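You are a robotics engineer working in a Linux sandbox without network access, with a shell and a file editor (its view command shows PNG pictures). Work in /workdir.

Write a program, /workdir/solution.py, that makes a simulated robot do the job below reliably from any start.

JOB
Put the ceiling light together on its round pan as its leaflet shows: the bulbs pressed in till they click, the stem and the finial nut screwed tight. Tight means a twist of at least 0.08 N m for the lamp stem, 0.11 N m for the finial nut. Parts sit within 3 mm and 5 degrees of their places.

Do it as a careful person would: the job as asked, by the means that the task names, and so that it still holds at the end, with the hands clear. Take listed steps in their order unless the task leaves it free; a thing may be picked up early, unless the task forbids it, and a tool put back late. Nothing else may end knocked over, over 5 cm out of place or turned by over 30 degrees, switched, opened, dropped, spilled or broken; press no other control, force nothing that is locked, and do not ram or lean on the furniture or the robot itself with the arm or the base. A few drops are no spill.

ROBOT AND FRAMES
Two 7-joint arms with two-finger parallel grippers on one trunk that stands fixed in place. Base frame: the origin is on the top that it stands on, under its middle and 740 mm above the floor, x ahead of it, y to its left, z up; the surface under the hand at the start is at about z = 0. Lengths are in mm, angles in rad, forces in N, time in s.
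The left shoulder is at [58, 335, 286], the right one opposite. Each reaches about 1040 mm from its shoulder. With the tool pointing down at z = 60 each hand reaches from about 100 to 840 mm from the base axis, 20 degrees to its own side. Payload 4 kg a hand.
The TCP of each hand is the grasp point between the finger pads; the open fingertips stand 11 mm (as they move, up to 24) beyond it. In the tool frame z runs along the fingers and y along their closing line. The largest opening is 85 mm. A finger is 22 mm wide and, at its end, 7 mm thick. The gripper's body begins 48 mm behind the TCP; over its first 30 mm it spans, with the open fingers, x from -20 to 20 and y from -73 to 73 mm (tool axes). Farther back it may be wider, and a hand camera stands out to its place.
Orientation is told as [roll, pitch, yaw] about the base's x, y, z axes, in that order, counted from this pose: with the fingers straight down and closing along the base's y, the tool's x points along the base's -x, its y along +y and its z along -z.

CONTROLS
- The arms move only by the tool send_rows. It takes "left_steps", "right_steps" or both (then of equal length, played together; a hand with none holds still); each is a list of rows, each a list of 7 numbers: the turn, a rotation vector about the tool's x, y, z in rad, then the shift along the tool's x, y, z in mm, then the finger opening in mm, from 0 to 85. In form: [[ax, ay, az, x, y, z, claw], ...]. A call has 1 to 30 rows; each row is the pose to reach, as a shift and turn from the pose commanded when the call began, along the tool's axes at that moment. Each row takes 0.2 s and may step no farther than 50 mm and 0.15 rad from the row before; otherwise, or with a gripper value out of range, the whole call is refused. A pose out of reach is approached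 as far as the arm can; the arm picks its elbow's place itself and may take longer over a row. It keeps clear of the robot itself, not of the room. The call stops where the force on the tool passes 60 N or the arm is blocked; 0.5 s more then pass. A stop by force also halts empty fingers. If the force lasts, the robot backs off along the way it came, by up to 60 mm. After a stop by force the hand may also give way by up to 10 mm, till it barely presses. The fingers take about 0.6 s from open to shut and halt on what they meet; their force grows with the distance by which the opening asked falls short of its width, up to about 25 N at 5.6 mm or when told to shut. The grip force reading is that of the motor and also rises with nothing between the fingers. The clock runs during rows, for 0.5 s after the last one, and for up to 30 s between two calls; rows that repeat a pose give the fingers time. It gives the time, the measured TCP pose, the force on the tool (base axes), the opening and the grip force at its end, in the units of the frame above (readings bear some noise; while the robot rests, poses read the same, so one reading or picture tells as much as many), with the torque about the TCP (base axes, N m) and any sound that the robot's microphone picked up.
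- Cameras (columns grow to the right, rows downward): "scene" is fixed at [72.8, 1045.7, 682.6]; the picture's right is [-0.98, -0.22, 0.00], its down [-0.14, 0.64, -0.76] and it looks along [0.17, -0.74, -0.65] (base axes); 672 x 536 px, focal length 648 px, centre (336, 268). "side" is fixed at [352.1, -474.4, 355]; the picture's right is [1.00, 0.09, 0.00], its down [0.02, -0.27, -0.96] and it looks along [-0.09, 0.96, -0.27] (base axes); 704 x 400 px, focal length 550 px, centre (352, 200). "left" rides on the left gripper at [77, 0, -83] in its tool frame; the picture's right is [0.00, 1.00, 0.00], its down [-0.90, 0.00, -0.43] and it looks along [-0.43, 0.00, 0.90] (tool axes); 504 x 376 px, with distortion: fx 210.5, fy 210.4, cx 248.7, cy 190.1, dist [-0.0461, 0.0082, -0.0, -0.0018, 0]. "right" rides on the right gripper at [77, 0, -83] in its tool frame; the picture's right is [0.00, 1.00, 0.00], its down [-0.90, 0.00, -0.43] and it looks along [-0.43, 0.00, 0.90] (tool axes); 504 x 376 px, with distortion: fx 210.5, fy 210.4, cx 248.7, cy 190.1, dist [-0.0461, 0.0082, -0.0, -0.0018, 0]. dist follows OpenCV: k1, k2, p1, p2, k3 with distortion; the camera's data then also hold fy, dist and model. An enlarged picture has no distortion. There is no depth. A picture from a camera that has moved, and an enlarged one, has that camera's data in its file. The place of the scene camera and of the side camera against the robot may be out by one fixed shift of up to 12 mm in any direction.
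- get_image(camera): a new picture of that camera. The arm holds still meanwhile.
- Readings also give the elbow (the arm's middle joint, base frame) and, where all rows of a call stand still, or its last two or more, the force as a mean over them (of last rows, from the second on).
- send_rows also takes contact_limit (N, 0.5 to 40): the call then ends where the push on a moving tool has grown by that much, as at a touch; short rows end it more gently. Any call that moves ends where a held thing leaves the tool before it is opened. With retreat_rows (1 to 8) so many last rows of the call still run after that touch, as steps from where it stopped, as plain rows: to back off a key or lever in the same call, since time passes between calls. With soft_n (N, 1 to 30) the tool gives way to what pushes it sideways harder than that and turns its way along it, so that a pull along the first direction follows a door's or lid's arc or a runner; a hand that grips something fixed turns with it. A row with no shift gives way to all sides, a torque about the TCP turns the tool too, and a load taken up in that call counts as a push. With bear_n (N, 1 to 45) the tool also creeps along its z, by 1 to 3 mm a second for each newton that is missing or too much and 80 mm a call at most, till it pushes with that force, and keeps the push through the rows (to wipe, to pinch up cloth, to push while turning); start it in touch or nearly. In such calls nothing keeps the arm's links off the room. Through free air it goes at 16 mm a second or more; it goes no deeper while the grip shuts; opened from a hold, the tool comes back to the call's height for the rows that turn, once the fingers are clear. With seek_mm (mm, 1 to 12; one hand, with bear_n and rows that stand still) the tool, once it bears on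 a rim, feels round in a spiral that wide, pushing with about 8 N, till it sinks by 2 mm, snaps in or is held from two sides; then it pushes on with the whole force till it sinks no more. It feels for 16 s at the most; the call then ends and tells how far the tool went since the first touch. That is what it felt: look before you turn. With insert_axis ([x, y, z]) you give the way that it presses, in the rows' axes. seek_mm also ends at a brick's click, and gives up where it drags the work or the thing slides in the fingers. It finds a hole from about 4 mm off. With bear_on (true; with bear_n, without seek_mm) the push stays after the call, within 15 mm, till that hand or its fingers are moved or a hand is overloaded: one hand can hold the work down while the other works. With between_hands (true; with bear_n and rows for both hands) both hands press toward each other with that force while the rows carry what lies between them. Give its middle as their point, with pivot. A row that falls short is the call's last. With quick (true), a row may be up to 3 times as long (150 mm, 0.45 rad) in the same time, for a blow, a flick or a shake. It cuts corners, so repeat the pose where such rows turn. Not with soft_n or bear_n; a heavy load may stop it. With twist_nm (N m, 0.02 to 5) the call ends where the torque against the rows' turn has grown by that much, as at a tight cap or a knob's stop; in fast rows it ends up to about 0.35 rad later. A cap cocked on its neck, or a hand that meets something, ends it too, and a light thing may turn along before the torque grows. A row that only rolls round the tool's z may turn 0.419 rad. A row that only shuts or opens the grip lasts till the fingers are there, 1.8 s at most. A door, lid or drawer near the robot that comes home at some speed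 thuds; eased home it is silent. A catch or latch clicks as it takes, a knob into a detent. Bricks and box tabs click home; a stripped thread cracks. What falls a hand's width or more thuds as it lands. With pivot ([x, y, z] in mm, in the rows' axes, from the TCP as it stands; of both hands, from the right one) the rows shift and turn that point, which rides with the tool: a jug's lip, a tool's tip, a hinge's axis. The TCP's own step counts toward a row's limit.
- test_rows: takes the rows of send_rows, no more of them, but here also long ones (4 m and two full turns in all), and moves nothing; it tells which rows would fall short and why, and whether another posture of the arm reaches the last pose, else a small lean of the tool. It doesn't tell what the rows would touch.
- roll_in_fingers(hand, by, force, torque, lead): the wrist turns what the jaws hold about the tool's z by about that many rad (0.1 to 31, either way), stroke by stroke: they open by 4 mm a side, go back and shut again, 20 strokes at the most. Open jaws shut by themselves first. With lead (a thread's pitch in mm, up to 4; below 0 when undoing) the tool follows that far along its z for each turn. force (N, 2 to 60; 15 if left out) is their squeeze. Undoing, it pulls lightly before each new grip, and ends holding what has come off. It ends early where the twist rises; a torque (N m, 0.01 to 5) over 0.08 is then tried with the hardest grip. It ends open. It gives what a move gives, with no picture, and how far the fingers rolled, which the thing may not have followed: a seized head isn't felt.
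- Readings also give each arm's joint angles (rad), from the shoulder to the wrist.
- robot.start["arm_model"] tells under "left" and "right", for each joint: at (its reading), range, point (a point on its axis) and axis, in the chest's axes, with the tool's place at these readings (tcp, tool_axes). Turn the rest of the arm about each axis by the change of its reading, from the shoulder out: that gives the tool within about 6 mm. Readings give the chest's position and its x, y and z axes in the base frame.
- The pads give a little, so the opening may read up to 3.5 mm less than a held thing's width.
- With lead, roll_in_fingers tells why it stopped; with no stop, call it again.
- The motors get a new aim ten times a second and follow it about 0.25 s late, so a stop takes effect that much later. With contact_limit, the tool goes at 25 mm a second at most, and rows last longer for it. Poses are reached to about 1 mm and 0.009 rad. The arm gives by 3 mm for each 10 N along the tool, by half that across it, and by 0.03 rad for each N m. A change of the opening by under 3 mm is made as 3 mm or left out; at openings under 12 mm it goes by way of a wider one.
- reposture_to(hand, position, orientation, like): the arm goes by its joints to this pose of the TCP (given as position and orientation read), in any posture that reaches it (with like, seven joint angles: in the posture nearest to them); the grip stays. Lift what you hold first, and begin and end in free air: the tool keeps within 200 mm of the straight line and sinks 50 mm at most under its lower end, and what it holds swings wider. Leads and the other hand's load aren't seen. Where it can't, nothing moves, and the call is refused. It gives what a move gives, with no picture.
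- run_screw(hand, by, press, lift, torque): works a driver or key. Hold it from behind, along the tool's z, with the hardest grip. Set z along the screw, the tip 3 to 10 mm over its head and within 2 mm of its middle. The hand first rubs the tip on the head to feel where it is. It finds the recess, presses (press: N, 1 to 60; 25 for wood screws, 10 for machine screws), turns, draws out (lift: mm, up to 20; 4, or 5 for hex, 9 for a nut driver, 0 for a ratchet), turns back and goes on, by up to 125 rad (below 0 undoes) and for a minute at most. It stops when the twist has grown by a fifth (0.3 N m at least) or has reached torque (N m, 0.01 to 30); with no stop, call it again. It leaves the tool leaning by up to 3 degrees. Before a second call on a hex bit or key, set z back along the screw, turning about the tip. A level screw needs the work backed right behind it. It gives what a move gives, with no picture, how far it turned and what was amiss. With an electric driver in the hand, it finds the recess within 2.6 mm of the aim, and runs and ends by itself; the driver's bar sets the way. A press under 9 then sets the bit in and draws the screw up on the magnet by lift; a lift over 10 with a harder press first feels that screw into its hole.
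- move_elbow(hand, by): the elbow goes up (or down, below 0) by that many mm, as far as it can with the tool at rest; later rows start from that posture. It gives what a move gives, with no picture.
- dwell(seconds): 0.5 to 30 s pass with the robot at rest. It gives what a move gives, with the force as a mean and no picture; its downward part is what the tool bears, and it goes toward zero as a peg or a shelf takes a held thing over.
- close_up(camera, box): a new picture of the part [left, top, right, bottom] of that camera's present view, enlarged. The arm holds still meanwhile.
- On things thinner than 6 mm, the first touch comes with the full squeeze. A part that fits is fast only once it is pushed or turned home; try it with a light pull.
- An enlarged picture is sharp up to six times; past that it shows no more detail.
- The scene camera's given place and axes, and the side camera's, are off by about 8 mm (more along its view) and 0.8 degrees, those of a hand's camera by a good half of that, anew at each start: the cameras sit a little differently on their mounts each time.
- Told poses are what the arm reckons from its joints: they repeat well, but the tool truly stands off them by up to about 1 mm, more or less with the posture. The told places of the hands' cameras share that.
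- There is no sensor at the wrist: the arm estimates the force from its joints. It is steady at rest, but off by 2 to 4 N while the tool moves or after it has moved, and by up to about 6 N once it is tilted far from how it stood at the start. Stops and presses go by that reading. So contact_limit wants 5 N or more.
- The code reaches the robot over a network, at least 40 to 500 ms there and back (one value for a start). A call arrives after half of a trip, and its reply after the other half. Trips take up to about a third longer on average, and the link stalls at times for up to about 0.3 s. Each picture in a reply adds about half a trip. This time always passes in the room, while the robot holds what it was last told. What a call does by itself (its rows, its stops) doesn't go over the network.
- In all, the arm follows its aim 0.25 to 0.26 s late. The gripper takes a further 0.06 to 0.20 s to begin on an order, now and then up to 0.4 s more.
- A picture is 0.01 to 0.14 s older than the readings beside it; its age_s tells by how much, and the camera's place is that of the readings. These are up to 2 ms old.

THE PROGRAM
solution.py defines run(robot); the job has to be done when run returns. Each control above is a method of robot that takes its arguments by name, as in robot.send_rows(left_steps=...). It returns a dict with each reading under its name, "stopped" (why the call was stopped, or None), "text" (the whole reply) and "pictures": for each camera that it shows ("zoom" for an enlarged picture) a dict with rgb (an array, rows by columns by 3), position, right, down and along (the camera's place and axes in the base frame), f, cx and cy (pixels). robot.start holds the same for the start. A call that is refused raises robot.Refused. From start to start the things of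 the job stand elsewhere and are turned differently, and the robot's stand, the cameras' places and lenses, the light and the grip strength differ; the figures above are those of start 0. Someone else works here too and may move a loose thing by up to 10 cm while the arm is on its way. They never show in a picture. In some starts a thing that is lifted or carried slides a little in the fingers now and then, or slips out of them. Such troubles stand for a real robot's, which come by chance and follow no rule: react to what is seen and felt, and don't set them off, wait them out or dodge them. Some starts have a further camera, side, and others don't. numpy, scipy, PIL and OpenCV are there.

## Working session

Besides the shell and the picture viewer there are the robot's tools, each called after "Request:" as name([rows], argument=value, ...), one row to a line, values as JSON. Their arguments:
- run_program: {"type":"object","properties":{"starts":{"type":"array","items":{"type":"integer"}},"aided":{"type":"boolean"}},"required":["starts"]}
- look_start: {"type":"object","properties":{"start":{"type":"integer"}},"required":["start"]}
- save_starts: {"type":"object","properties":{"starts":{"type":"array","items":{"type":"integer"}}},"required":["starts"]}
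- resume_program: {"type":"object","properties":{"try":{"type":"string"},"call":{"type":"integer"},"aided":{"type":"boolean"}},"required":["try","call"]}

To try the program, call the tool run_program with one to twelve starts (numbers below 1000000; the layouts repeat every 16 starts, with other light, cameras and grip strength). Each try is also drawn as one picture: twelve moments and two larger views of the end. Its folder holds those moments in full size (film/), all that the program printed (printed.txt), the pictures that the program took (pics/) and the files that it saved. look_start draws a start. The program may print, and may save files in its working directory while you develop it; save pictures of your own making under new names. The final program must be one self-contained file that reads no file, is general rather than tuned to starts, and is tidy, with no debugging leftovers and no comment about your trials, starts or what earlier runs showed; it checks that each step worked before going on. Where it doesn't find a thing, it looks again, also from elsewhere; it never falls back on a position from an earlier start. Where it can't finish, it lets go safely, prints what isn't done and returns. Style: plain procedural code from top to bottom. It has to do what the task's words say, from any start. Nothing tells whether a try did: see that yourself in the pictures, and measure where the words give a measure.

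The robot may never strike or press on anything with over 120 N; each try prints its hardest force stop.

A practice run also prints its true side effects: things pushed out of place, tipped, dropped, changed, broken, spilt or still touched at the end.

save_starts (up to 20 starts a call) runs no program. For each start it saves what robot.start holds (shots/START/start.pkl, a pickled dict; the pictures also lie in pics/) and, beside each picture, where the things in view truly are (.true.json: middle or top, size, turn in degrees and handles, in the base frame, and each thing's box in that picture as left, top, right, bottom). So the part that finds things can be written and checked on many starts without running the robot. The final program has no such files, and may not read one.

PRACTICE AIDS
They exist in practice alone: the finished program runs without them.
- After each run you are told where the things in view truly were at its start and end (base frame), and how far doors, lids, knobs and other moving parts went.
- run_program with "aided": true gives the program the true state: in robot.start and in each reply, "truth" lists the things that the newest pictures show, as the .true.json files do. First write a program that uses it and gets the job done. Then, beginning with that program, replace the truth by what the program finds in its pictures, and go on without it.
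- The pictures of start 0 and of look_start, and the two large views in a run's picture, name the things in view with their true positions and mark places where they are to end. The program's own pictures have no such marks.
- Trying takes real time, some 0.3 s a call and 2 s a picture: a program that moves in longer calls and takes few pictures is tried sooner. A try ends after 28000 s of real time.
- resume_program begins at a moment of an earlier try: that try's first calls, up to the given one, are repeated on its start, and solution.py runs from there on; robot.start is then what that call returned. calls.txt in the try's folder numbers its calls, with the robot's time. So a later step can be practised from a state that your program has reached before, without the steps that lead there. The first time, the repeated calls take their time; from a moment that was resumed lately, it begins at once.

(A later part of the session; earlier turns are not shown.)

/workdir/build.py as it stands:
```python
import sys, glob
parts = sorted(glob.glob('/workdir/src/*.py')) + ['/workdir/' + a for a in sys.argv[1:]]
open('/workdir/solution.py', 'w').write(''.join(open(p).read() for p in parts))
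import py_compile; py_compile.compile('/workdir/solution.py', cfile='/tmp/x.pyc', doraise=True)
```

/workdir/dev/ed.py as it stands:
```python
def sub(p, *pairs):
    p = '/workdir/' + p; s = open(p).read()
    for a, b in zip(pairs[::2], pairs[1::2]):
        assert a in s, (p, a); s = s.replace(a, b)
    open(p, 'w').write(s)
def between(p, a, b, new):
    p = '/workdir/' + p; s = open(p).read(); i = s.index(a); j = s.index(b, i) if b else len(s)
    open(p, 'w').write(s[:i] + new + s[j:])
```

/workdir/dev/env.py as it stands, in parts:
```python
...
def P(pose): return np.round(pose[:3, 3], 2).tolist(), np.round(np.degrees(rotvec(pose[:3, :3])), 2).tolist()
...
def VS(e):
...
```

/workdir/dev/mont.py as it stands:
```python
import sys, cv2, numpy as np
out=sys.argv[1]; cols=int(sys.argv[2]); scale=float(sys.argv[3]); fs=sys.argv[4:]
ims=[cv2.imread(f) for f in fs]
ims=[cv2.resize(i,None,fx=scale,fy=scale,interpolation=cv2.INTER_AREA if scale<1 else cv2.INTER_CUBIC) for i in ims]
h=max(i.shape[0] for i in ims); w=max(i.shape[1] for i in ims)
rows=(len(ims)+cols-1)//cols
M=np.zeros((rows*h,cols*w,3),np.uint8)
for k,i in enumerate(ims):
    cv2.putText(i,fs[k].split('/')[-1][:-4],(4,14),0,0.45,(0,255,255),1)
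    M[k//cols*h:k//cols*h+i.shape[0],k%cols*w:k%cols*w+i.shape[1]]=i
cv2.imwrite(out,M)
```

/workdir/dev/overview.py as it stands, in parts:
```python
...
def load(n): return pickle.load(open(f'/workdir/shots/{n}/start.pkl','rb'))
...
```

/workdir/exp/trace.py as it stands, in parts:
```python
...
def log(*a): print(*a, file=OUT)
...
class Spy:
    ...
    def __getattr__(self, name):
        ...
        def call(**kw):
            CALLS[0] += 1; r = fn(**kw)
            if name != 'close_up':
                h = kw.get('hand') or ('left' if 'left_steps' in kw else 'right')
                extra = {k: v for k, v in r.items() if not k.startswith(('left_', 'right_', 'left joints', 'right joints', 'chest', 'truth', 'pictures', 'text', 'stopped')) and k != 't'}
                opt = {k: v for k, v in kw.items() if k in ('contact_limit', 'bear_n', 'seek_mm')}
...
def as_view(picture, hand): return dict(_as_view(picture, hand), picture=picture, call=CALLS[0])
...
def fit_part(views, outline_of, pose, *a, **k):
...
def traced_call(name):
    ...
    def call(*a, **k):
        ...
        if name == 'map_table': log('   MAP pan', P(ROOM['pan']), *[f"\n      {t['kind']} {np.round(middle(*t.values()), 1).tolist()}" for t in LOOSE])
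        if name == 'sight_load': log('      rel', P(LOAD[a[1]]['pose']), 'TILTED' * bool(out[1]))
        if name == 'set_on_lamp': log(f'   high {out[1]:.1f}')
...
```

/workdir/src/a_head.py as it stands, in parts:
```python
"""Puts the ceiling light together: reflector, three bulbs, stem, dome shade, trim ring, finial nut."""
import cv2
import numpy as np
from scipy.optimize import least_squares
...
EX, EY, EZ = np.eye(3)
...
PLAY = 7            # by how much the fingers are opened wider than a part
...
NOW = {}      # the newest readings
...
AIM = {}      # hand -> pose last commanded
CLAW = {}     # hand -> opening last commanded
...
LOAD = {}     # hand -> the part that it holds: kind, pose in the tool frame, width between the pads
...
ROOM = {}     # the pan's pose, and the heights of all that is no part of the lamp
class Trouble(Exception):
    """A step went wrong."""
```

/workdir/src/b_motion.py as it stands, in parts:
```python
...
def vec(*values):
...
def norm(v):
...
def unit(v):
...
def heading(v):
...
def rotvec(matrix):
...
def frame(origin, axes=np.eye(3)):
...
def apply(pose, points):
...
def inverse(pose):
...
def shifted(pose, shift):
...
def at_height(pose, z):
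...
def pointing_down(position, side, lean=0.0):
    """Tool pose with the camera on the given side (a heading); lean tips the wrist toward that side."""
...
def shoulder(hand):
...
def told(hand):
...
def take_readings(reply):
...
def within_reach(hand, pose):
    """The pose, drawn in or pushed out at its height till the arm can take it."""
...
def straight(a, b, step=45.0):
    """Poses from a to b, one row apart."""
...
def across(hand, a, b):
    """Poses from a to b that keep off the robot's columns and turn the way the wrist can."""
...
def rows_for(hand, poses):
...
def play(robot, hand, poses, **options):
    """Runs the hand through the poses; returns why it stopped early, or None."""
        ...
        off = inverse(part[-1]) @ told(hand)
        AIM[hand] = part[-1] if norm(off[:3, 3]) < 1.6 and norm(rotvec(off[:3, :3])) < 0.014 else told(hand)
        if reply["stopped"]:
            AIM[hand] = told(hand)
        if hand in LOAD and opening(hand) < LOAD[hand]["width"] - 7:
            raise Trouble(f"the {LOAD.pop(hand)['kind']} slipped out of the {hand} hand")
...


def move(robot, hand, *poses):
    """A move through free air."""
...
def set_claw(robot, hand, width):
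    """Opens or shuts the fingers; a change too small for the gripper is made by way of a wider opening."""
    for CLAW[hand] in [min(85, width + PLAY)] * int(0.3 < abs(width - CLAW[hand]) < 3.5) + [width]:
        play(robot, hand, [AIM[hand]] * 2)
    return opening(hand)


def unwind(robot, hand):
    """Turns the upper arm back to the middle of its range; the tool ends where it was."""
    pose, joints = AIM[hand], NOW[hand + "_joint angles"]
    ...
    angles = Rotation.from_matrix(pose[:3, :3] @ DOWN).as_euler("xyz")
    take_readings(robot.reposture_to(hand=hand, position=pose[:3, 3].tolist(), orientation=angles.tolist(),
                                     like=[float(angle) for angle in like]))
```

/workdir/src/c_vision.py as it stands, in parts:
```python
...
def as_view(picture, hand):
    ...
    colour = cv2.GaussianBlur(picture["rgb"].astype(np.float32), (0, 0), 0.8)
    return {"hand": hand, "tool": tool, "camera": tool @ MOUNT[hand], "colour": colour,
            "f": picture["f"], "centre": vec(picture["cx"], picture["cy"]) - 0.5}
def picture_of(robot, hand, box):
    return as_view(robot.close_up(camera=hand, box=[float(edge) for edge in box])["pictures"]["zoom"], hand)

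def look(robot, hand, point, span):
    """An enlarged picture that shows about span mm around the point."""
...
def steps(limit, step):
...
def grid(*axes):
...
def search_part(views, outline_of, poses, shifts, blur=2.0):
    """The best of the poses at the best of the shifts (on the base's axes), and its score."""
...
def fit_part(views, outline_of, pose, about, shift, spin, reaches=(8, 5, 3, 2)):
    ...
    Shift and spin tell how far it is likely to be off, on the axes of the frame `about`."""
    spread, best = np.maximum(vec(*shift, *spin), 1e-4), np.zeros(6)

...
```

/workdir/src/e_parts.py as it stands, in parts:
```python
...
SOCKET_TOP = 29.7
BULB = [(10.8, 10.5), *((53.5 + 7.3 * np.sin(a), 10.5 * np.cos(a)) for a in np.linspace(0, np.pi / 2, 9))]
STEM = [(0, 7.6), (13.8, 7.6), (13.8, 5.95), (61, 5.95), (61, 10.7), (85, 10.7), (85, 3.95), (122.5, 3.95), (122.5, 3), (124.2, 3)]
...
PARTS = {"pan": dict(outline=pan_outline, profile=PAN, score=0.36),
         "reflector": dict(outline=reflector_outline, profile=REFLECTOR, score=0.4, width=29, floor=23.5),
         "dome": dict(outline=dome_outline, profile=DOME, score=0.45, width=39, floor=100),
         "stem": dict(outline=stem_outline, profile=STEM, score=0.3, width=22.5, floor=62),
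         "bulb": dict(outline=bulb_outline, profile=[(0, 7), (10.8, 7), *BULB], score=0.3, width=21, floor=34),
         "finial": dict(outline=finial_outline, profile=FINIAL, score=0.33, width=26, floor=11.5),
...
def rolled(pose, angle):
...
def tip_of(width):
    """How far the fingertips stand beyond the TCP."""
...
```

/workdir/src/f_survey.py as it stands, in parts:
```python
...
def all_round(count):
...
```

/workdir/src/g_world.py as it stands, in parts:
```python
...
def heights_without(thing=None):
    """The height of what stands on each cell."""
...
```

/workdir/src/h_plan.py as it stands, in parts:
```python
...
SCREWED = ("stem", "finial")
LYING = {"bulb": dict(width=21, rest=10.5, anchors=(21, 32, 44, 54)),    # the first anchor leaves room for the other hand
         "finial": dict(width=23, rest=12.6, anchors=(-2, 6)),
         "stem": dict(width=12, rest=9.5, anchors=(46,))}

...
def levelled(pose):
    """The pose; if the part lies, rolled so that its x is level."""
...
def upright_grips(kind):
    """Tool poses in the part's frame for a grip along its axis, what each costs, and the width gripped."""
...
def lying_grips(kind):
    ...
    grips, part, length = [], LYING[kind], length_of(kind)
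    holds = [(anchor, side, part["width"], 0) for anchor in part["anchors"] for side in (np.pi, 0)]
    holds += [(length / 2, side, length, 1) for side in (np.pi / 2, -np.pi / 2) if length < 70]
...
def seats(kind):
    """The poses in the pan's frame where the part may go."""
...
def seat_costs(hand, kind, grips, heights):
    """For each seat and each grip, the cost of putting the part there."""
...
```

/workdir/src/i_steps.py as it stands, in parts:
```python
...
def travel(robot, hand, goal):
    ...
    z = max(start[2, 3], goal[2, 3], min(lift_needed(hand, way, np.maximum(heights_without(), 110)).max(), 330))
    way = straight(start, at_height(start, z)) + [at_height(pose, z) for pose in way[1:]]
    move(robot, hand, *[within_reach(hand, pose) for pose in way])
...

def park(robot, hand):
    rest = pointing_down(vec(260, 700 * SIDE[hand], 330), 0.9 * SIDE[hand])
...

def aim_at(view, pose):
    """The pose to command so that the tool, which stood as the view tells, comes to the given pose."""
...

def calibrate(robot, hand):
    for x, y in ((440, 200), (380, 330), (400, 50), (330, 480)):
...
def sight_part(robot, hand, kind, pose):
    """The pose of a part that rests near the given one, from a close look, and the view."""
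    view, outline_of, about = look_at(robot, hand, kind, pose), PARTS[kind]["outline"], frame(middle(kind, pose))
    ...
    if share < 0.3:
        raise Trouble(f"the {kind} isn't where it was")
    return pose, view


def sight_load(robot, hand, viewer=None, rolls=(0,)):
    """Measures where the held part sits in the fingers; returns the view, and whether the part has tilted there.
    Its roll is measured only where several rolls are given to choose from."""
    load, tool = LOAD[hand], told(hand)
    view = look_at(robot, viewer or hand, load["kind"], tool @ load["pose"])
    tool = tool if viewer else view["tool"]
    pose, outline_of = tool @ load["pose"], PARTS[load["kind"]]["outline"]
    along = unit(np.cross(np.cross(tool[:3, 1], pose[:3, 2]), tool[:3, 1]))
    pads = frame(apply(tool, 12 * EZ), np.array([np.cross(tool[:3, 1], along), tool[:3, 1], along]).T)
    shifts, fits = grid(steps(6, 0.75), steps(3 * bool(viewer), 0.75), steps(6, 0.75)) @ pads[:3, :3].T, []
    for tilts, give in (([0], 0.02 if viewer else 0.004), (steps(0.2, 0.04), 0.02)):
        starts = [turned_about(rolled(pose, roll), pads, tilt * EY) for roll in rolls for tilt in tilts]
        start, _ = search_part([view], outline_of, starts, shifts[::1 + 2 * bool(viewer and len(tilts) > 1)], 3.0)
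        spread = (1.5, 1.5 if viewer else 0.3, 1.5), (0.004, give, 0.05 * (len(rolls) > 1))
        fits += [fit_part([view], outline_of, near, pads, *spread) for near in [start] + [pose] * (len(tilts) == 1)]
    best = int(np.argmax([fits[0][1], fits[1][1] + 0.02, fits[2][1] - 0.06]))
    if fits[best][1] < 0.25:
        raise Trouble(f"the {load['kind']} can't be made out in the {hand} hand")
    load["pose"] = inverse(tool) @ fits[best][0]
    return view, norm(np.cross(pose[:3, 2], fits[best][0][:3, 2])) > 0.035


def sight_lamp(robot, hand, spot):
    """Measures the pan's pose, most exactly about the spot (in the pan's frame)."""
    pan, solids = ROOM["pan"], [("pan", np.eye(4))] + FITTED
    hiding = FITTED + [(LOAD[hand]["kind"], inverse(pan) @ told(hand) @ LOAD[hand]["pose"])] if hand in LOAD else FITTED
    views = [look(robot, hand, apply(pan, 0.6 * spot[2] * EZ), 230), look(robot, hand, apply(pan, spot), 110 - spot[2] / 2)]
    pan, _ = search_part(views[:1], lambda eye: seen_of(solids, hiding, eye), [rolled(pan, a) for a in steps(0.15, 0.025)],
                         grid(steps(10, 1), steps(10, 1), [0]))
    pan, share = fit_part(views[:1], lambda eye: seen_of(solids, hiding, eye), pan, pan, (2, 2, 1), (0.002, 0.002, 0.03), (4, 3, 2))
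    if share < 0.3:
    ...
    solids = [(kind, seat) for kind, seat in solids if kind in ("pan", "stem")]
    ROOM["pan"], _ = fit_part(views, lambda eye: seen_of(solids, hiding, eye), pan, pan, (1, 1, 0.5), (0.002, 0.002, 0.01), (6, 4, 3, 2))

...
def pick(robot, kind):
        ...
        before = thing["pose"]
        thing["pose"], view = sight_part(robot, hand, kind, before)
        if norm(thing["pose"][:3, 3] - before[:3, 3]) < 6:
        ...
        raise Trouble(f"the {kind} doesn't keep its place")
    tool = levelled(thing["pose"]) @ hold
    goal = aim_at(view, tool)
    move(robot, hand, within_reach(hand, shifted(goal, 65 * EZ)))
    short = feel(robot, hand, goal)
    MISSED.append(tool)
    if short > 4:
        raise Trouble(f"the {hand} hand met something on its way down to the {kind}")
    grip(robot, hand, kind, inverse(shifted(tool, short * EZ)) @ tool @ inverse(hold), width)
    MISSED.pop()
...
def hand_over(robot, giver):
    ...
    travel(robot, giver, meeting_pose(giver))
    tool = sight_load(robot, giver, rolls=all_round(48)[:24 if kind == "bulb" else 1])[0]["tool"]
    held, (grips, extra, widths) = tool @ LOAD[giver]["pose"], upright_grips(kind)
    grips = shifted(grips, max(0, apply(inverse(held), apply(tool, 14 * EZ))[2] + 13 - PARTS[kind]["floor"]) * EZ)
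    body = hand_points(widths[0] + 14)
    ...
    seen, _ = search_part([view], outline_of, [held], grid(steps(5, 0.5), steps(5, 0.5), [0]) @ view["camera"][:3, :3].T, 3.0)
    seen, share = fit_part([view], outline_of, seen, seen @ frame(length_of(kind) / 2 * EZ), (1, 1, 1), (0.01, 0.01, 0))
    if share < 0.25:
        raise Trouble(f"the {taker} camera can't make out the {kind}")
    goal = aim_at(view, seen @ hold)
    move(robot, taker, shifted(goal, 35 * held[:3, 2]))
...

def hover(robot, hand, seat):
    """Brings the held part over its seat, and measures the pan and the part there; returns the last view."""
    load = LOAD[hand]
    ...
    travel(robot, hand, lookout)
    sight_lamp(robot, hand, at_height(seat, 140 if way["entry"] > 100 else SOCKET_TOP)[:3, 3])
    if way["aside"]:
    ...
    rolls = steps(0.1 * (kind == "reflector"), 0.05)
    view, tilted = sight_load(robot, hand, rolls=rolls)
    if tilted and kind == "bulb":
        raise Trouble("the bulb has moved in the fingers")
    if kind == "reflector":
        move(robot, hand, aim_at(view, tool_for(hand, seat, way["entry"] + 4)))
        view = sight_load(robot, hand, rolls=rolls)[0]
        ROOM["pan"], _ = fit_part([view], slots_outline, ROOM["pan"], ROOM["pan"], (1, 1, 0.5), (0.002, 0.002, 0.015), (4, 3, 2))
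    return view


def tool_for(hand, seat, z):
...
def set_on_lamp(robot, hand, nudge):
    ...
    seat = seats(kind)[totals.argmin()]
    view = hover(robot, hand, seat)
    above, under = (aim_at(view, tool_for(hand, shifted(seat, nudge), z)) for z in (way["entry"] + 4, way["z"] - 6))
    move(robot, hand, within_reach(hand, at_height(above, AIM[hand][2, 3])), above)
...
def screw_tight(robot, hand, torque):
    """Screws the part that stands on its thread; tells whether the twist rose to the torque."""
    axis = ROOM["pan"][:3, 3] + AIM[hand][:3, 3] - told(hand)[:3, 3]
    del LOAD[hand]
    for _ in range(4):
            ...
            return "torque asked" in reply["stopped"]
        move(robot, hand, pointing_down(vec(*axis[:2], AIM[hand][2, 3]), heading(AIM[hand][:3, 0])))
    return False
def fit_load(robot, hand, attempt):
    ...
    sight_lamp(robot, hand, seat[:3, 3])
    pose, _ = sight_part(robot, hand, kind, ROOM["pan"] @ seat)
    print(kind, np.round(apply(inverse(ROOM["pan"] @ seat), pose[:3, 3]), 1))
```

View /workdir/view/a.png

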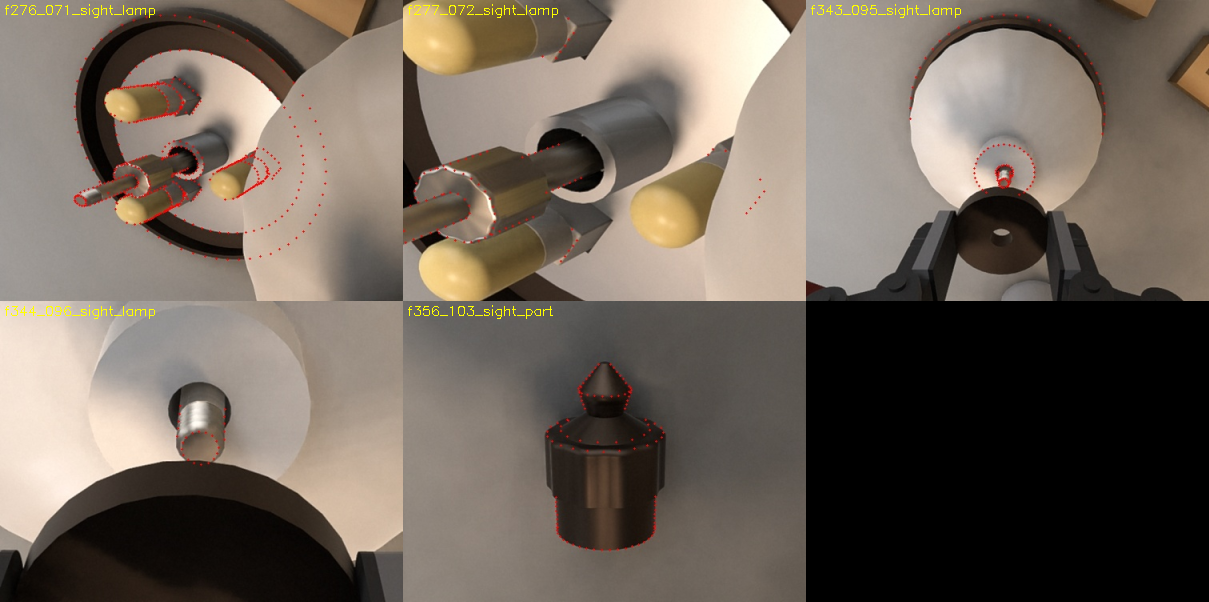

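```bash
cd /workdir && python3 - <<'E'
exec(open('dev/env.py').read())
L=pickle.load(open('runs/023_start36/log.pkl','rb'))
for e in L['fits']:
    if 'sight_load' in e['name'] and e['name'][1:4] in ('280','295','310','325') :
        v=VS(e)[0]; print(e['name'], 'tool',P(v['tool']),'told',P(e['tools']['left']),'part',P(e['pose']), 'pan', P(e['pan']), e['pics'][0].get('age_s'))
E
grep -n "" runs/023_start36/calls.txt | sed -n 290,298p | cut -c1-260
```

```text
f280_073_sight_load tool ([274.12, 498.15, 287.48], [170.44, 57.76, 0.04]) told ([274.9, 498.5, 287.2], [170.4, 57.66, 0.06]) part ([274.34, 498.23, 165.48], [0.09, -0.14, -22.56]) pan ([276.24, 497.92, 0.23], [0.2, -0.52, -97.62]) 0.056
f280_074_sight_load tool ([274.12, 498.15, 287.48], [170.44, 57.76, 0.04]) told ([274.9, 498.5, 287.2], [170.4, 57.66, 0.06]) part ([274.34, 498.23, 165.48], [0.09, -0.14, -22.56]) pan ([276.24, 497.92, 0.23], [0.2, -0.52, -97.62]) 0.056
f280_075_sight_load tool ([274.12, 498.15, 287.48], [170.44, 57.76, 0.04]) told ([274.9, 498.5, 287.2], [170.4, 57.66, 0.06]) part ([274.63, 498.44, 165.59], [0.19, -0.23, -22.56]) pan ([276.24, 497.92, 0.23], [0.2, -0.52, -97.62]) 0.056
f295_078_sight_load tool ([273.28, 497.62, 286.61], [170.26, 57.15, 0.45]) told ([273.7, 497.8, 286.1], [170.23, 57.13, 0.51]) part ([274.35, 497.22, 164.67], [-0.07, -0.57, -22.89]) pan ([275.76, 498.13, -0.2], [0.15, -0.42, -97.98]) 0.047
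f295_079_sight_load tool ([273.28, 497.62, 286.61], [170.26, 57.15, 0.45]) told ([273.7, 497.8, 286.1], [170.23, 57.13, 0.51]) part ([274.34, 497.22, 164.67], [-0.07, -0.57, -22.89]) pan ([275.76, 498.13, -0.2], [0.15, -0.42, -97.98]) 0.047
f295_080_sight_load tool ([273.28, 497.62, 286.61], [170.26, 57.15, 0.45]) told ([273.7, 497.8, 286.1], [170.23, 57.13, 0.51]) part ([274.59, 497.39, 164.75], [0.01, -0.64, -22.89]) pan ([275.76, 498.13, -0.2], [0.15, -0.42, -97.98]) 0.047
f310_083_sight_load tool ([272.75, 499.09, 288.24], [-170.67, -56.98, -0.16]) told ([273.1, 499.7, 288.1], [-170.69, -56.91, -0.34]) part ([273.16, 499.58, 166.33], [0.27, -0.17, -23.08]) pan ([275.87, 498.17, -0.0], [0.19, -0.47, -97.97]) 0.044
f310_084_sight_load tool ([272.75, 499.09, 288.24], [-170.67, -56.98, -0.16]) told ([273.1, 499.7, 288.1], [-170.69, -56.91, -0.34]) part ([273.16, 499.58, 166.33], [0.27, -0.17, -23.08]) pan ([275.87, 498.17, -0.0], [0.19, -0.47, -97.97]) 0.044
f310_085_sight_load tool ([272.75, 499.09, 288.24], [-170.67, -56.98, -0.16]) told ([273.1, 499.7, 288.1], [-170.69, -56.91, -0.34]) part ([273.25, 499.65, 166.37], [0.31, -0.2, -23.08]) pan ([275.87, 498.17, -0.0], [0.19, -0.47, -97.97]) 0.044
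f325_088_sight_load tool ([274.33, 499.51, 286.59], [170.57, 56.71, -0.47]) told ([274.6, 499.8, 286.2], [170.55, 56.76, -0.34]) part ([274.16, 499.11, 164.74], [-0.21, 0.03, -23.22]) pan ([275.83, 498.12, -0.4], [0.17, -0.45, -98.03]) 0.04
f325_089_sight_load tool ([274.33, 499.51, 286.59], [170.57, 56.71, -0.47]) told ([274.6, 499.8, 286.2], [170.55, 56.76, -0.34]) part ([274.16, 499.11, 164.74], [-0.21, 0.03, -23.22]) pan ([275.83, 498.12, -0.4], [0.17, -0.45, -98.03]) 0.04
f325_090_sight_load tool ([274.33, 499.51, 286.59], [170.57, 56.71, -0.47]) told ([274.6, 499.8, 286.2], [170.55, 56.76, -0.34]) part ([274.12, 499.08, 164.72], [-0.22, 0.05, -23.22]) pan ([275.83, 498.12, -0.4], [0.17, -0.45, -98.03]) 0.04
290:290 671.1 s send_rows
291:291 671.4 s close_up
292:292 671.8 s close_up
293:293 675.3 s send_rows
294:294 676.3 s send_rows
295:295 676.6 s close_up
296:296 679.2 s send_rows
297:297 681.0 s send_rows
298:298 682.1 s send_rows
```

```bash
cd /workdir && cat > exp/resume.py <<'E'


def restore(robot, run_name, call):
    S = pickle.load(open(f'/workdir/runs/{run_name}/log.pkl', 'rb'))['states'][call]
    take_readings(robot.start); CALLS[0] = call
    for k, v in S.items():
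        g = globals()[k]
        if isinstance(g, dict): g.clear(); g.update(v)
        else: g[:] = v
E
cat > exp/e1.py <<'E'
def _run(robot):
    restore(robot, '023_start36', 288)
    h = 'left'; seat = seats('dome')[0]
    totals = seat_costs(h, 'dome', inverse(LOAD[h]["pose"])[None], heights_without())[:, 0]
    base = tool_for(h, seats('dome')[totals.argmin()], 165)
    travel(robot, h, base)
    def go(tag, *poses, **o):
        take_readings(robot.send_rows(left_steps=rows_for(h, poses), **o)); AIM[h] = poses[-1]
        v = look(robot, h, apply(told(h), 20 * EZ), 70)
        e = lambda p: f"{np.round(p[:3, 3] - AIM[h][:3, 3], 1)} {np.round(np.degrees(rotvec(p[:3, :3] @ AIM[h][:3, :3].T)), 2)}"
        log('E', tag, 'told', e(told(h)), 'cam', e(v['tool']))
    def to(tag, d, step=45, **o): go(tag, *straight(AIM[h], shifted(base, vec(*d)), step), **o)
    to('up', (0, 0, 60)); to('down', (0, 0, 0)); to('stay', (0, 0, 0)); to('stay', (0, 0, 0))
    to('x+', (60, 0, 0)); to('back', (0, 0, 0)); to('stay', (0, 0, 0)); to('y+', (0, 60, 0)); to('back', (0, 0, 0))
    to('y-', (0, -60, 0)); to('back', (0, 0, 0)); to('up', (0, 0, 60)); to('down', (0, 0, 30)); to('down', (0, 0, 0), 3); to('down', (0, 0, -15), 3)
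    to('y1', (0, 1, -15)); to('y2', (0, 2, -15)); to('y1', (0, 1, -15)); to('y0', (0, 0, -15)); to('x1', (1, 0, -15)); to('x2', (2, 0, -15)); to('x0', (0, 0, -15))
    to('up', (0, 0, 60)); to('down slow', (0, 0, 0), 3)
E
python3 build.py exp/trace.py exp/resume.py exp/e1.py
```

```text
(no output)
```

Request:
resume_program(try="023_start36", call=288)

```text
start 36: the program ran to its end; ended at 717 s after 50 calls; force stops 0; side effects: light shade is still touched; picture: runs/024_start36/film.png
truly, at the start (base frame, mm): lamp pan middle [277.0, 494.0, 15.0], turned -89.0 degrees; reflector middle [200.0, 301.0, 20.0], turned 87.0 degrees; dome shade middle [342.0, 776.0, 59.0], turned 92.0 degrees; trim ring middle [479.0, 582.0, 4.0], turned -105.0 degrees; light bulb middle [484.0, 300.0, 11.0], turned -17.0 degrees; light bulb middle [469.0, 402.0, 11.0], turned 63.0 degrees; light bulb middle [326.0, 300.0, 10.0], turned 175.0 degrees; lamp stem middle [439.0, 480.0, 68.0], turned -81.0 degrees; finial nut middle [411.0, 645.0, 13.0], turned 124.0 degrees; sign post middle [355.0, 80.0, 47.0], turned -90.0 degrees; zero tile middle [359.0, -8.0, 38.0], turned -90.0 degrees; nine tile middle [359.0, -60.0, 38.0], turned -90.0 degrees; stem block middle [439.0, 480.0, 13.0], turned -81.0 degrees; leaflet middle [619.0, 510.0, 133.0], turned -90.0 degrees; ball cap middle [270.0, 75.0, 18.0], turned -90.0 degrees; five tile middle [359.0, -112.0, 38.0], turned -90.0 degrees
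truly, at the end (base frame, mm): lamp pan middle [276.0, 497.0, 15.0], turned -97.0 degrees; reflector middle [276.0, 498.0, 28.0], turned -97.0 degrees; dome shade middle [275.0, 499.0, 224.0], turned 70.0 degrees; trim ring middle [479.0, 582.0, 4.0], turned -105.0 degrees; light bulb middle [234.0, 503.0, 50.0], turned 83.0 degrees; light bulb middle [293.0, 458.0, 50.0], turned -98.0 degrees; light bulb middle [302.0, 532.0, 50.0], turned -96.0 degrees; lamp stem middle [276.0, 497.0, 78.0], turned -72.0 degrees; finial nut middle [411.0, 645.0, 13.0], turned 124.0 degrees; stem block middle [438.0, 480.0, 13.0], turned -81.0 degrees; bulb block middle [420.0, 310.0, 9.0], turned -90.0 degrees; leaflet middle [619.0, 510.0, 133.0], turned -90.0 degrees
```

```bash
cd /workdir && grep "^E" runs/024_start36/log.txt
```

```text
E up told [-0.4  0.4 -0.1] [-0.09 -0.28  0.13] cam [-0.8 -0.  -0.3] [-0.14 -0.17  0.07]
E down told [-0.5  0.3 -0.7] [-0.09 -0.28  0.01] cam [-0.9  0.  -0.6] [-0.12 -0.16  0.06]
E stay told [-0.5  0.4 -0.5] [-0.09 -0.28  0.01] cam [-0.8  0.1 -0.5] [-0.14 -0.16  0.06]
E stay told [-0.5  0.4 -0.5] [-0.09 -0.28  0.01] cam [-0.8  0.1 -0.5] [-0.14 -0.16  0.06]
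E x+ told [ 0.  -0.1  0.1] [-0.16 -0.19  0.01] cam [-0.6  0.2 -0.4] [-0.11 -0.16  0.03]
E back told [-1.2  0.4 -0.2] [-0.14 -0.39  0.13] cam [-1.1 -0.1 -0.3] [-0.1  -0.14  0.04]
E stay told [-0.5  0.2 -0.4] [-0.12 -0.23  0.01] cam [-1.  -0.1 -0.4] [-0.12 -0.15  0.04]
E y+ told [ 0.2 -0.4 -0.8] [-0.12 -0.23  0.01] cam [-0.1 -0.7 -0.5] [-0.12 -0.16  0.04]
E back told [-0.1 -0.3 -0.2] [-0.12 -0.23  0.01] cam [-0.5 -1.3 -0.7] [-0.14 -0.16  0.04]
E y- told [-0.5 -0.1 -0.2] [-0.12 -0.23  0.01] cam [-0.9 -0.5 -0.1] [-0.14 -0.15  0.05]
E back told [ 0.  -0.3  0.1] [-0.12 -0.23  0.01] cam [-0.2 -0.8  0.1] [-0.11 -0.14  0.03]
E up told [-0.8 -0.  -0.8] [-0.12 -0.23  0.13] cam [-1.1 -0.5 -0.7] [-0.15 -0.14  0.05]
E down told [-1.   0.4 -0.5] [-0.12 -0.23  0.01] cam [-1.3 -0.2 -1. ] [-0.1  -0.16  0.06]
E down told [-0.7 -0.1 -0.8] [-0.19 -0.14  0.01] cam [-1.4 -0.6 -0.5] [-0.15 -0.14  0.03]
E down told [-0.2  0.1 -0.7] [-0.19 -0.14  0.01] cam [-0.7 -0.4 -0.3] [-0.13 -0.14  0.03]
E y1 told [-0.9  0.1 -1. ] [-0.12 -0.23  0.13] cam [-1.3 -0.5 -1.1] [-0.13 -0.16  0.06]
E y2 told [-0.6  0.6 -0.6] [-0.12 -0.23  0.01] cam [-0.9 -0.1 -0.4] [-0.14 -0.14  0.04]
E y1 told [ 0.   0.4 -1.3] [-0.12 -0.23  0.01] cam [-0.5  0.1 -0.9] [-0.14 -0.15  0.03]
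E y0 told [-0.3 -0.1 -0.6] [-0.12 -0.23  0.01] cam [-0.8 -0.3 -0.6] [-0.14 -0.16  0.07]
E x1 told [-0.5  0.5 -1.3] [-0.19 -0.14  0.13] cam [-0.5 -0.4 -0.8] [-0.12 -0.15  0.02]
E x2 told [-0.4 -0.2 -0.7] [-0.12 -0.23  0.01] cam [-1.  -0.1 -0.9] [-0.14 -0.15  0.06]
E x0 told [-0.3  0.7 -0.6] [-0.12 -0.23  0.01] cam [-0.4  0.1 -0.4] [-0.14 -0.14  0.06]
E up told [-1.   0.4 -0.4] [-0.12 -0.23  0.13] cam [-1.2 -0.1 -0.9] [-0.14 -0.16  0.07]
E down slow told [-0.3 -0.  -1.1] [-0.19 -0.14  0.01] cam [-0.4 -0.3 -0.6] [-0.15 -0.14  0.06]
```

```bash
cd /workdir && grep -E "f46[0-9]|f47[0-9]" runs/023_start36/log.txt | cut -c1-150; python3 dev/mont.py view/a.png 2 1.0 $(ls runs/023_start36/f459*|head -1) runs/023_start36/f463* $(ls runs/023_start36/f469*|head -1) $(ls runs/023_start36/f476*|sed -n 2p)
```

```text
      fit f463_109_hand_over share 0.68 [380.2, 11.0, 232.6] [-0.6, -67.9, -166.6] moved [-0.3, -0.2, -1.1]
      fit f469_110_sight_load share 0.60 [380.7, 8.8, 233.2] [0.6, 67.9, 166.6] moved [-0.1, -3.1, 1.1]
      fit f469_111_sight_load share 0.67 [380.7, 8.6, 233.3] [1.2, 67.6, 166.5] moved [-1.6, -2.3, 0.1]
      fit f469_112_sight_load share 0.60 [380.7, 8.8, 233.2] [0.6, 67.9, 166.6] moved [-0.1, -3.1, 1.1]
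      fit f474_113_sight_lamp share 0.77 [276.4, 496.9, 0.0] [-0.0, -0.2, -4.0] moved [0.1, -0.5, -1.0]
      fit f475_114_sight_lamp share 0.56 [276.4, 496.9, 0.1] [-0.1, -0.2, -4.0] moved [0.0, 0.0, 0.0]
      fit f476_115_sight_load share 0.34 [276.8, 497.8, 178.2] [0.2, 0.2, -134.6] moved [0.0, 0.4, 0.1]
      fit f476_116_sight_load share 0.35 [276.0, 496.5, 175.8] [-0.3, 1.4, -134.6] moved [-0.3, -0.4, -0.0]
      fit f476_117_sight_load share 0.36 [276.4, 499.4, 182.8] [-9.3, 2.7, -134.2] moved [-1.1, 1.2, 0.8]
```

View /workdir/view/a.png

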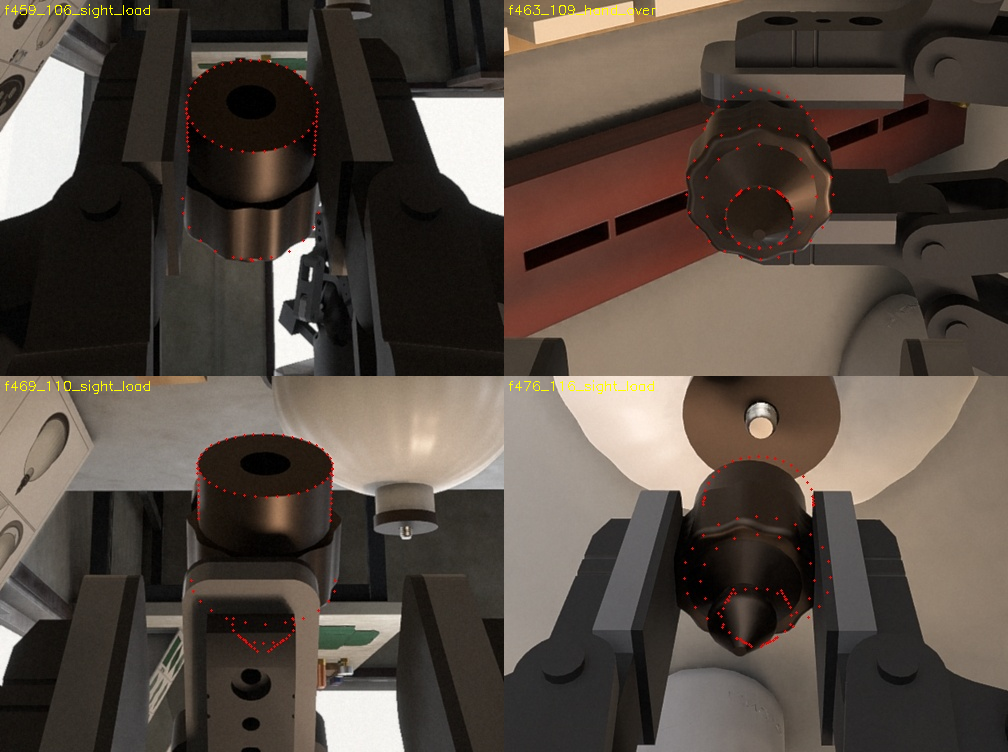

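```bash
cd /workdir && python3 - <<'E'
exec(open('dev/ed.py').read())
between('src/i_steps.py', 'def sight_load(', 'def sight_lamp(', '''def sight_load(robot, hand, viewer=None, rolls=(0,)):
    """Measures how the held part sits in the fingers; returns by how much it has tilted there.
    Its roll is measured where there are rolls to choose from. The other hand's camera tells only how it is turned."""
    load = LOAD[hand]
    view = look_at(robot, viewer or hand, load["kind"], AIM[hand] @ load["pose"])
    tool = AIM[hand]
    before = tool @ load["pose"]
    along = unit(np.cross(np.cross(tool[:3, 1], before[:3, 2]), tool[:3, 1]))
    pads = frame(apply(tool, 12 * EZ), np.array([np.cross(tool[:3, 1], along), tool[:3, 1], along]).T)

    def beside_pads(eye):
        outline = PARTS[load["kind"]]["outline"](eye)
        x, y, z = apply(load["pose"], outline[:, :3]).T
        return outline[(abs(x) > 12) | (abs(y) < load["width"] / 2 - 1) | (z > tip_of(load["width"]) + 4)]

    shifts = grid(steps(6, 0.75), steps(3 * bool(viewer), 1), steps(6, 0.75)) @ pads[:3, :3].T
    slid, _ = search_part([view], beside_pads, [rolled(before, roll) for roll in rolls], shifts, 3.0)
    tilted, _ = search_part([view], beside_pads, [turned_about(slid, pads, a * EY) for a in steps(0.24, 0.04)], shifts, 3.0)
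    spread = (1.5, 1.5 if viewer else 0.3, 1.5), (0.004, 0.02, 0.05 * (len(rolls) > 1))
    fits = [fit_part([view], beside_pads, start, pads, *spread) for start in (before, slid, tilted)]
    pose, share = fits[np.argmax([fits[0][1], fits[1][1] - 0.02, fits[2][1] - 0.06])]
    if share < 0.25:
        raise Trouble(f"the {load['kind']} can't be made out in the {hand} hand")
    if viewer:
        pose = shifted(pose, pads[:3, 3] - apply(pose @ inverse(before), pads[:3, 3]))
    load["pose"] = inverse(tool) @ pose
    return norm(np.cross(before[:3, 2], pose[:3, 2]))


''')
between('src/i_steps.py', 'def aim_at(', 'def calibrate(', '')
sub('src/i_steps.py',
'''from a close look, and the view."""''', '''from a close look."""''',
'''isn't where it was")
    return pose, view''', '''isn't where it was")
    return pose''',
'''thing["pose"], view = sight_part''', '''thing["pose"] = sight_part''',
'''    tool = levelled(thing["pose"]) @ hold
    goal = aim_at(view, tool)
''', '''    goal = levelled(thing["pose"]) @ hold
''', "MISSED.append(tool)", "MISSED.append(goal)",
"inverse(shifted(tool, short * EZ)) @ tool @ inverse(hold)", "inverse(shifted(goal, short * EZ)) @ goal @ inverse(hold)",
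'''    tool = sight_load(robot, giver, rolls=all_round(48)[:24 if kind == "bulb" else 1])[0]["tool"]
    held, (grips, extra, widths) = tool @ LOAD[giver]["pose"], upright_grips(kind)''',
'''    sight_load(robot, giver, rolls=all_round(48)[:24 if kind == "bulb" else 1])
    tool, (grips, extra, widths) = AIM[giver], upright_grips(kind)
    held = tool @ LOAD[giver]["pose"]''',
"(1, 1, 1), (0.01, 0.01, 0))", "(1, 1, 1), (0, 0, 0))",
"goal = aim_at(view, seen @ hold)", "goal = seen @ hold",
'''pan and the part there; returns the last view."""''', '''pan and the part there."""''',
'''140 if way["entry"] > 100 else SOCKET_TOP''', '''140 if way["look"] > 140 else SOCKET_TOP''',
'''    view, tilted = sight_load(robot, hand, rolls=rolls)
    if tilted and kind == "bulb":''', '''    if sight_load(robot, hand, rolls=rolls) > 0.07 and kind == "bulb":''',
'''        move(robot, hand, aim_at(view, tool_for(hand, seat, way["entry"] + 4)))
        view = sight_load(robot, hand, rolls=rolls)[0]
        ROOM["pan"], _ = fit_part([view], slots_outline, ROOM["pan"], ROOM["pan"], (1, 1, 0.5), (0.002, 0.002, 0.015), (4, 3, 2))
    return view
''', '''        move(robot, hand, tool_for(hand, seat, way["entry"] + 4))
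        sight_load(robot, hand, rolls=rolls)
        view = look(robot, hand, apply(ROOM["pan"], SOCKET_TOP * EZ), 200)
        ROOM["pan"], _ = fit_part([view], slots_outline, ROOM["pan"], ROOM["pan"], (1, 1, 0.5), (0, 0, 0.015), (4, 3, 2))
''',
'''    view = hover(robot, hand, seat)
    above, under = (aim_at(view, tool_for(hand, shifted(seat, nudge), z)) for z''', '''    hover(robot, hand, seat)
    above, under = (tool_for(hand, shifted(seat, nudge), z) for z''',
"(2, 2, 1), (0.002, 0.002, 0.03)", "(2, 2, 1), (0, 0, 0.03)", "(1, 1, 0.5), (0.002, 0.002, 0.01)", "(1, 1, 0.5), (0, 0, 0.01)",
'''    axis = ROOM["pan"][:3, 3] + AIM[hand][:3, 3] - told(hand)[:3, 3]
''', '', "vec(*axis[:2], AIM[hand][2, 3])", 'vec(*ROOM["pan"][:2, 3], AIM[hand][2, 3])',
"pose, _ = sight_part(robot, hand, kind, ROOM", "pose = sight_part(robot, hand, kind, ROOM")
sub('src/c_vision.py', '''    return as_view(robot.close_up(camera=hand, box=[float(edge) for edge in box])["pictures"]["zoom"], hand)''',
'''    """An enlarged picture; it tells the tool's pose more exactly than the readings do."""
    view = as_view(robot.close_up(camera=hand, box=[float(edge) for edge in box])["pictures"]["zoom"], hand)
    AIM[hand] = view["tool"]
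    return view''', '"hand": hand, "tool": tool, ', '"hand": hand, "tool": tool, ',
"spread, best = np.maximum(vec(*shift, *spin), 1e-4)", "spread, best = np.maximum(vec(*shift, *spin), 1e-5)")
sub('src/b_motion.py', '''        AIM[hand] = part[-1] if norm(off[:3, 3]) < 1.6 and norm(rotvec(off[:3, :3])) < 0.014 else told(hand)
        if reply["stopped"]:
            AIM[hand] = told(hand)
''', '''        reached = not reply["stopped"] and norm(off[:3, 3]) < 3 and norm(rotvec(off[:3, :3])) < 0.02
        AIM[hand] = part[-1] if reached else told(hand)
''', '''    for CLAW[hand] in [min(85, width + PLAY)] * int(0.3 < abs(width - CLAW[hand]) < 3.5) + [width]:
        play(robot, hand, [AIM[hand]] * 2)
''', '''    if 0.3 < abs(width - CLAW[hand]) < 3.5:
        set_claw(robot, hand, width + PLAY if width < 75 else width - PLAY)
    CLAW[hand] = width
    play(robot, hand, [AIM[hand]] * 2)
''', "by way of a wider opening", "by way of another opening")
sub('src/e_parts.py', "np.linspace(0, np.pi / 2, 9))]", "np.linspace(0, np.pi / 2, 21))]")
sub('src/h_plan.py', '''LYING = {"bulb": dict(width=21, rest=10.5, anchors=(21, 32, 44, 54)),    # the first anchor leaves room for the other hand
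         "finial": dict(width=23, rest=12.6, anchors=(-2, 6)),
         "stem": dict(width=12, rest=9.5, anchors=(46,))}''', '''# Per kind that may lie: its axis's height then, and the places along it for the pads, each with the width there.
LYING = {"bulb": dict(rest=10.5, anchors={21: 21, 32: 21, 44: 21, 54: 21}),
         "finial": dict(rest=12.6, anchors={-2: 23, 12: 26}),
         "stem": dict(rest=9.5, anchors={46: 12})}''',
'''[(anchor, side, part["width"], 0) for anchor in part["anchors"] for side''', '''[(anchor, side, width, 0) for anchor, width in part["anchors"].items() for side''')
sub('exp/trace.py', "'TILTED' * bool(out[1]))", "f'tilt {np.degrees(out):.1f}')")
E
cat > exp/e1.py <<'E'
def _run(robot):
    restore(robot, '023_start33', 163)
    h = 'right'
    for by in (60, 150, 150):
        try: r = take_readings(robot.move_elbow(hand=h, by=by)); log('E', r[h + '_joint angles'], r[h + '_elbow'])
        except robot.Refused as e: log('E', e)
    for k in range(2):
        way = across(h, AIM[h], pointing_down(vec(313, 77, 330), 2.97 + np.pi))
        move(robot, h, *way)
        r = take_readings(robot.move_elbow(hand=h, by=150)); log('E', r[h + '_joint angles'], r[h + '_elbow'])
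        way = across(h, AIM[h], pointing_down(vec(260, -700, 330), -0.9))
        move(robot, h, *way)
        r = take_readings(robot.move_elbow(hand=h, by=150)); log('E', r[h + '_joint angles'], r[h + '_elbow'])
E
python3 build.py exp/trace.py exp/resume.py exp/e1.py
```

```text
(no output)
```

Request:
resume_program(try="023_start33", call=162)

```text
start 33: the program ran to its end; ended at 401 s after 11 calls; force stops 0; side effects: light bulb2 is still touched; picture: runs/025_start33/film.png
truly, at the start (base frame, mm): lamp pan middle [290.0, 113.0, 15.0], turned -88.0 degrees; reflector middle [216.0, -137.0, 20.0], turned 134.0 degrees; dome shade middle [321.0, 357.0, 59.0], turned 14.0 degrees; trim ring middle [442.0, 202.0, 4.0], turned -64.0 degrees; light bulb middle [391.0, 167.0, 11.0], turned 13.0 degrees; light bulb middle [542.0, -161.0, 11.0], turned -30.0 degrees; light bulb middle [473.0, 12.0, 11.0], turned 105.0 degrees; lamp stem middle [464.0, 70.0, 68.0], turned -86.0 degrees; finial nut middle [469.0, 396.0, 13.0], turned 142.0 degrees; bulb block middle [420.0, -90.0, 9.0], turned -90.0 degrees; stem block middle [464.0, 70.0, 13.0], turned -86.0 degrees; leaflet middle [619.0, 110.0, 133.0], turned -90.0 degrees; sign post middle [355.0, -320.0, 47.0], turned -90.0 degrees
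truly, at the end (base frame, mm): lamp pan middle [290.0, 113.0, 15.0], turned -88.0 degrees; reflector middle [290.0, 113.0, 28.0], turned -88.0 degrees; dome shade middle [321.0, 357.0, 59.0], turned 14.0 degrees; trim ring middle [442.0, 202.0, 4.0], turned -64.0 degrees; light bulb middle [391.0, 167.0, 11.0], turned 13.0 degrees; light bulb middle [259.0, -699.0, 302.0], turned 53.0 degrees; light bulb middle [473.0, 12.0, 11.0], turned 105.0 degrees; lamp stem middle [464.0, 70.0, 68.0], turned -86.0 degrees; finial nut middle [469.0, 396.0, 13.0], turned 142.0 degrees; three tile middle [359.0, -720.0, 38.0], turned -90.0 degrees; zero tile middle [359.0, -668.0, 38.0], turned -90.0 degrees; six tile middle [359.0, -772.0, 38.0], turned -90.0 degrees; two tile middle [359.0, -616.0, 38.0], turned -90.0 degrees; sign plinth middle [250.0, -590.0, 19.0], turned -90.0 degrees; dollar tile middle [359.0, -564.0, 38.0], turned -90.0 degrees; tile rack middle [360.0, -590.0, 8.0], turned -90.0 degrees
```

```bash
cd /workdir && cut -c1-260 runs/025_start33/log.txt
```

```text
   #164 364.2 move r [259.0, -699.8, 329.0] [-0.0, -0.0, 2.24] w20.8 F[0.6, 0.3, 0.4] q3 2.8 q7 0.1  
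E [1.724, -0.276, 2.765, 1.485, 0.099, 1.401, 0.134] [95.0, -438.1, 690.9]
   #165 365.4 move r [258.8, -699.8, 328.9] [-0.0, -0.0, 2.24] w20.8 F[0.6, 0.5, 0.3] q3 2.8 q7 0.1  {'right hand out of reach, approached as far as the arm can': 'row 1'}
E [1.723, -0.276, 2.763, 1.485, 0.099, 1.403, 0.134] [95.0, -438.1, 690.9]
   #166 366.6 move r [258.9, -699.8, 328.9] [-0.0, -0.0, 2.24] w20.8 F[0.7, 0.3, 0.3] q3 2.8 q7 0.1  {'right hand out of reach, approached as far as the arm can': 'row 1'}
E [1.723, -0.276, 2.763, 1.485, 0.099, 1.403, 0.134] [95.0, -438.1, 690.9]
   #167 371.9 send r [312.3, 77.0, 330.4] [-0.01, 0.0, 2.97] w20.8 F[1.4, 0.3, 0.5] q3 1.5 q7 -0.5  
   #168 374.7 move r [312.8, 76.9, 330.3] [-0.0, -0.0, 2.97] w20.8 F[1.5, -0.3, -1.8] q3 0.6 q7 -1.0  {'right hand out of reach, approached as far as the arm can': 'row 1'}
E [1.4, 0.438, 0.635, 1.288, -0.258, 1.494, -0.962] [96.9, -152.1, 665.2]
   #169 379.8 send r [258.7, -701.2, 329.2] [-0.0, -0.0, 2.24] w20.8 F[1.0, 1.4, -0.6] q3 1.6 q7 -0.5  
   #170 382.2 move r [259.0, -700.3, 329.6] [0.0, -0.0, 2.24] w20.8 F[1.7, 0.0, -0.6] q3 2.3 q7 -0.0  {'right hand out of reach, approached as far as the arm can': 'row 1'}
E [1.412, -0.339, 2.295, 1.496, 0.255, 1.422, -0.028] [54.0, -466.0, 684.0]
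   #171 388.1 send r [313.0, 76.3, 331.0] [-0.0, 0.0, 2.97] w20.8 F[0.7, 1.6, -1.4] q3 1.6 q7 -0.5  
   #172 391.7 move r [313.1, 76.1, 331.3] [-0.0, 0.0, 2.97] w20.8 F[1.4, 1.1, -0.3] q3 0.3 q7 -1.1  {'right hand out of reach, approached as far as the arm can': 'row 1'}
E [1.178, 0.403, 0.267, 1.278, -0.106, 1.471, -1.091] [129.1, -178.0, 672.0]
   #173 398.1 send r [259.3, -699.0, 329.6] [0.0, 0.0, 2.24] w20.8 F[2.3, -0.9, 1.0] q3 1.3 q7 0.6  
   #174 400.6 move r [259.2, -699.1, 329.9] [0.0, 0.0, 2.24] w20.8 F[0.8, 0.9, 0.3] q3 0.5 q7 0.3  {'right hand out of reach, approached as far as the arm can': 'row 1'}
E [-0.693, 0.276, 0.522, 1.489, -0.138, 1.414, 0.319] [147.0, -410.2, 690.0]
```

```bash
cd /workdir && python3 - <<'E'
exec(open('dev/ed.py').read())
between('src/i_steps.py', '    way = straight(start, at_height(start, z))', 'def park(', '''    sweep = abs(heading(goal[:3, 3] - shoulder(hand)) - heading(start[:3, 3] - shoulder(hand)))
    for leg in np.array_split(way[1:], 1 + int(sweep / 1.3)):
        rise = straight(AIM[hand], at_height(AIM[hand], z))
        move(robot, hand, *[within_reach(hand, at_height(pose, z)) for pose in leg], after=rise)
        if abs(NOW[hand + "_joint angles"][2]) > 0.8:
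            move(robot, hand, within_reach(hand, at_height(AIM[hand], max(z, 300))))
            unwind(robot, hand)
    move(robot, hand, *[within_reach(hand, pose) for pose in straight(AIM[hand], goal)])


'''.replace('''        rise = straight(AIM[hand], at_height(AIM[hand], z))
        move(robot, hand, *[within_reach(hand, at_height(pose, z)) for pose in leg], after=rise)
''', '''        poses = straight(AIM[hand], at_height(AIM[hand], z)) + [at_height(pose, z) for pose in leg]
        move(robot, hand, *[within_reach(hand, pose) for pose in poses])
'''))
sub('src/b_motion.py', '''    take_readings(robot.reposture_to(hand=hand, position=pose[:3, 3].tolist(), orientation=angles.tolist(),
                                     like=[float(angle) for angle in like]))''', '''    with suppress(robot.Refused):
        take_readings(robot.reposture_to(hand=hand, position=pose[:3, 3].tolist(), orientation=angles.tolist(),
                                         like=[float(angle) for angle in like]))''', "range; the tool ends where it was.", "range, if it can; the tool ends where it was.")
sub('src/a_head.py', "import cv2\n", "from contextlib import suppress\n\nimport cv2\n")
sub('exp/trace.py', "            CALLS[0] += 1; r = fn(**kw)\n", """            CALLS[0] += 1
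            try: r = fn(**kw)
            except self.robot.Refused as e: log(f'!! REFUSED #{CALLS[0]} {name}: {e}'); raise
""")
E
python3 build.py exp/trace.py
```

```text
(no output)
```

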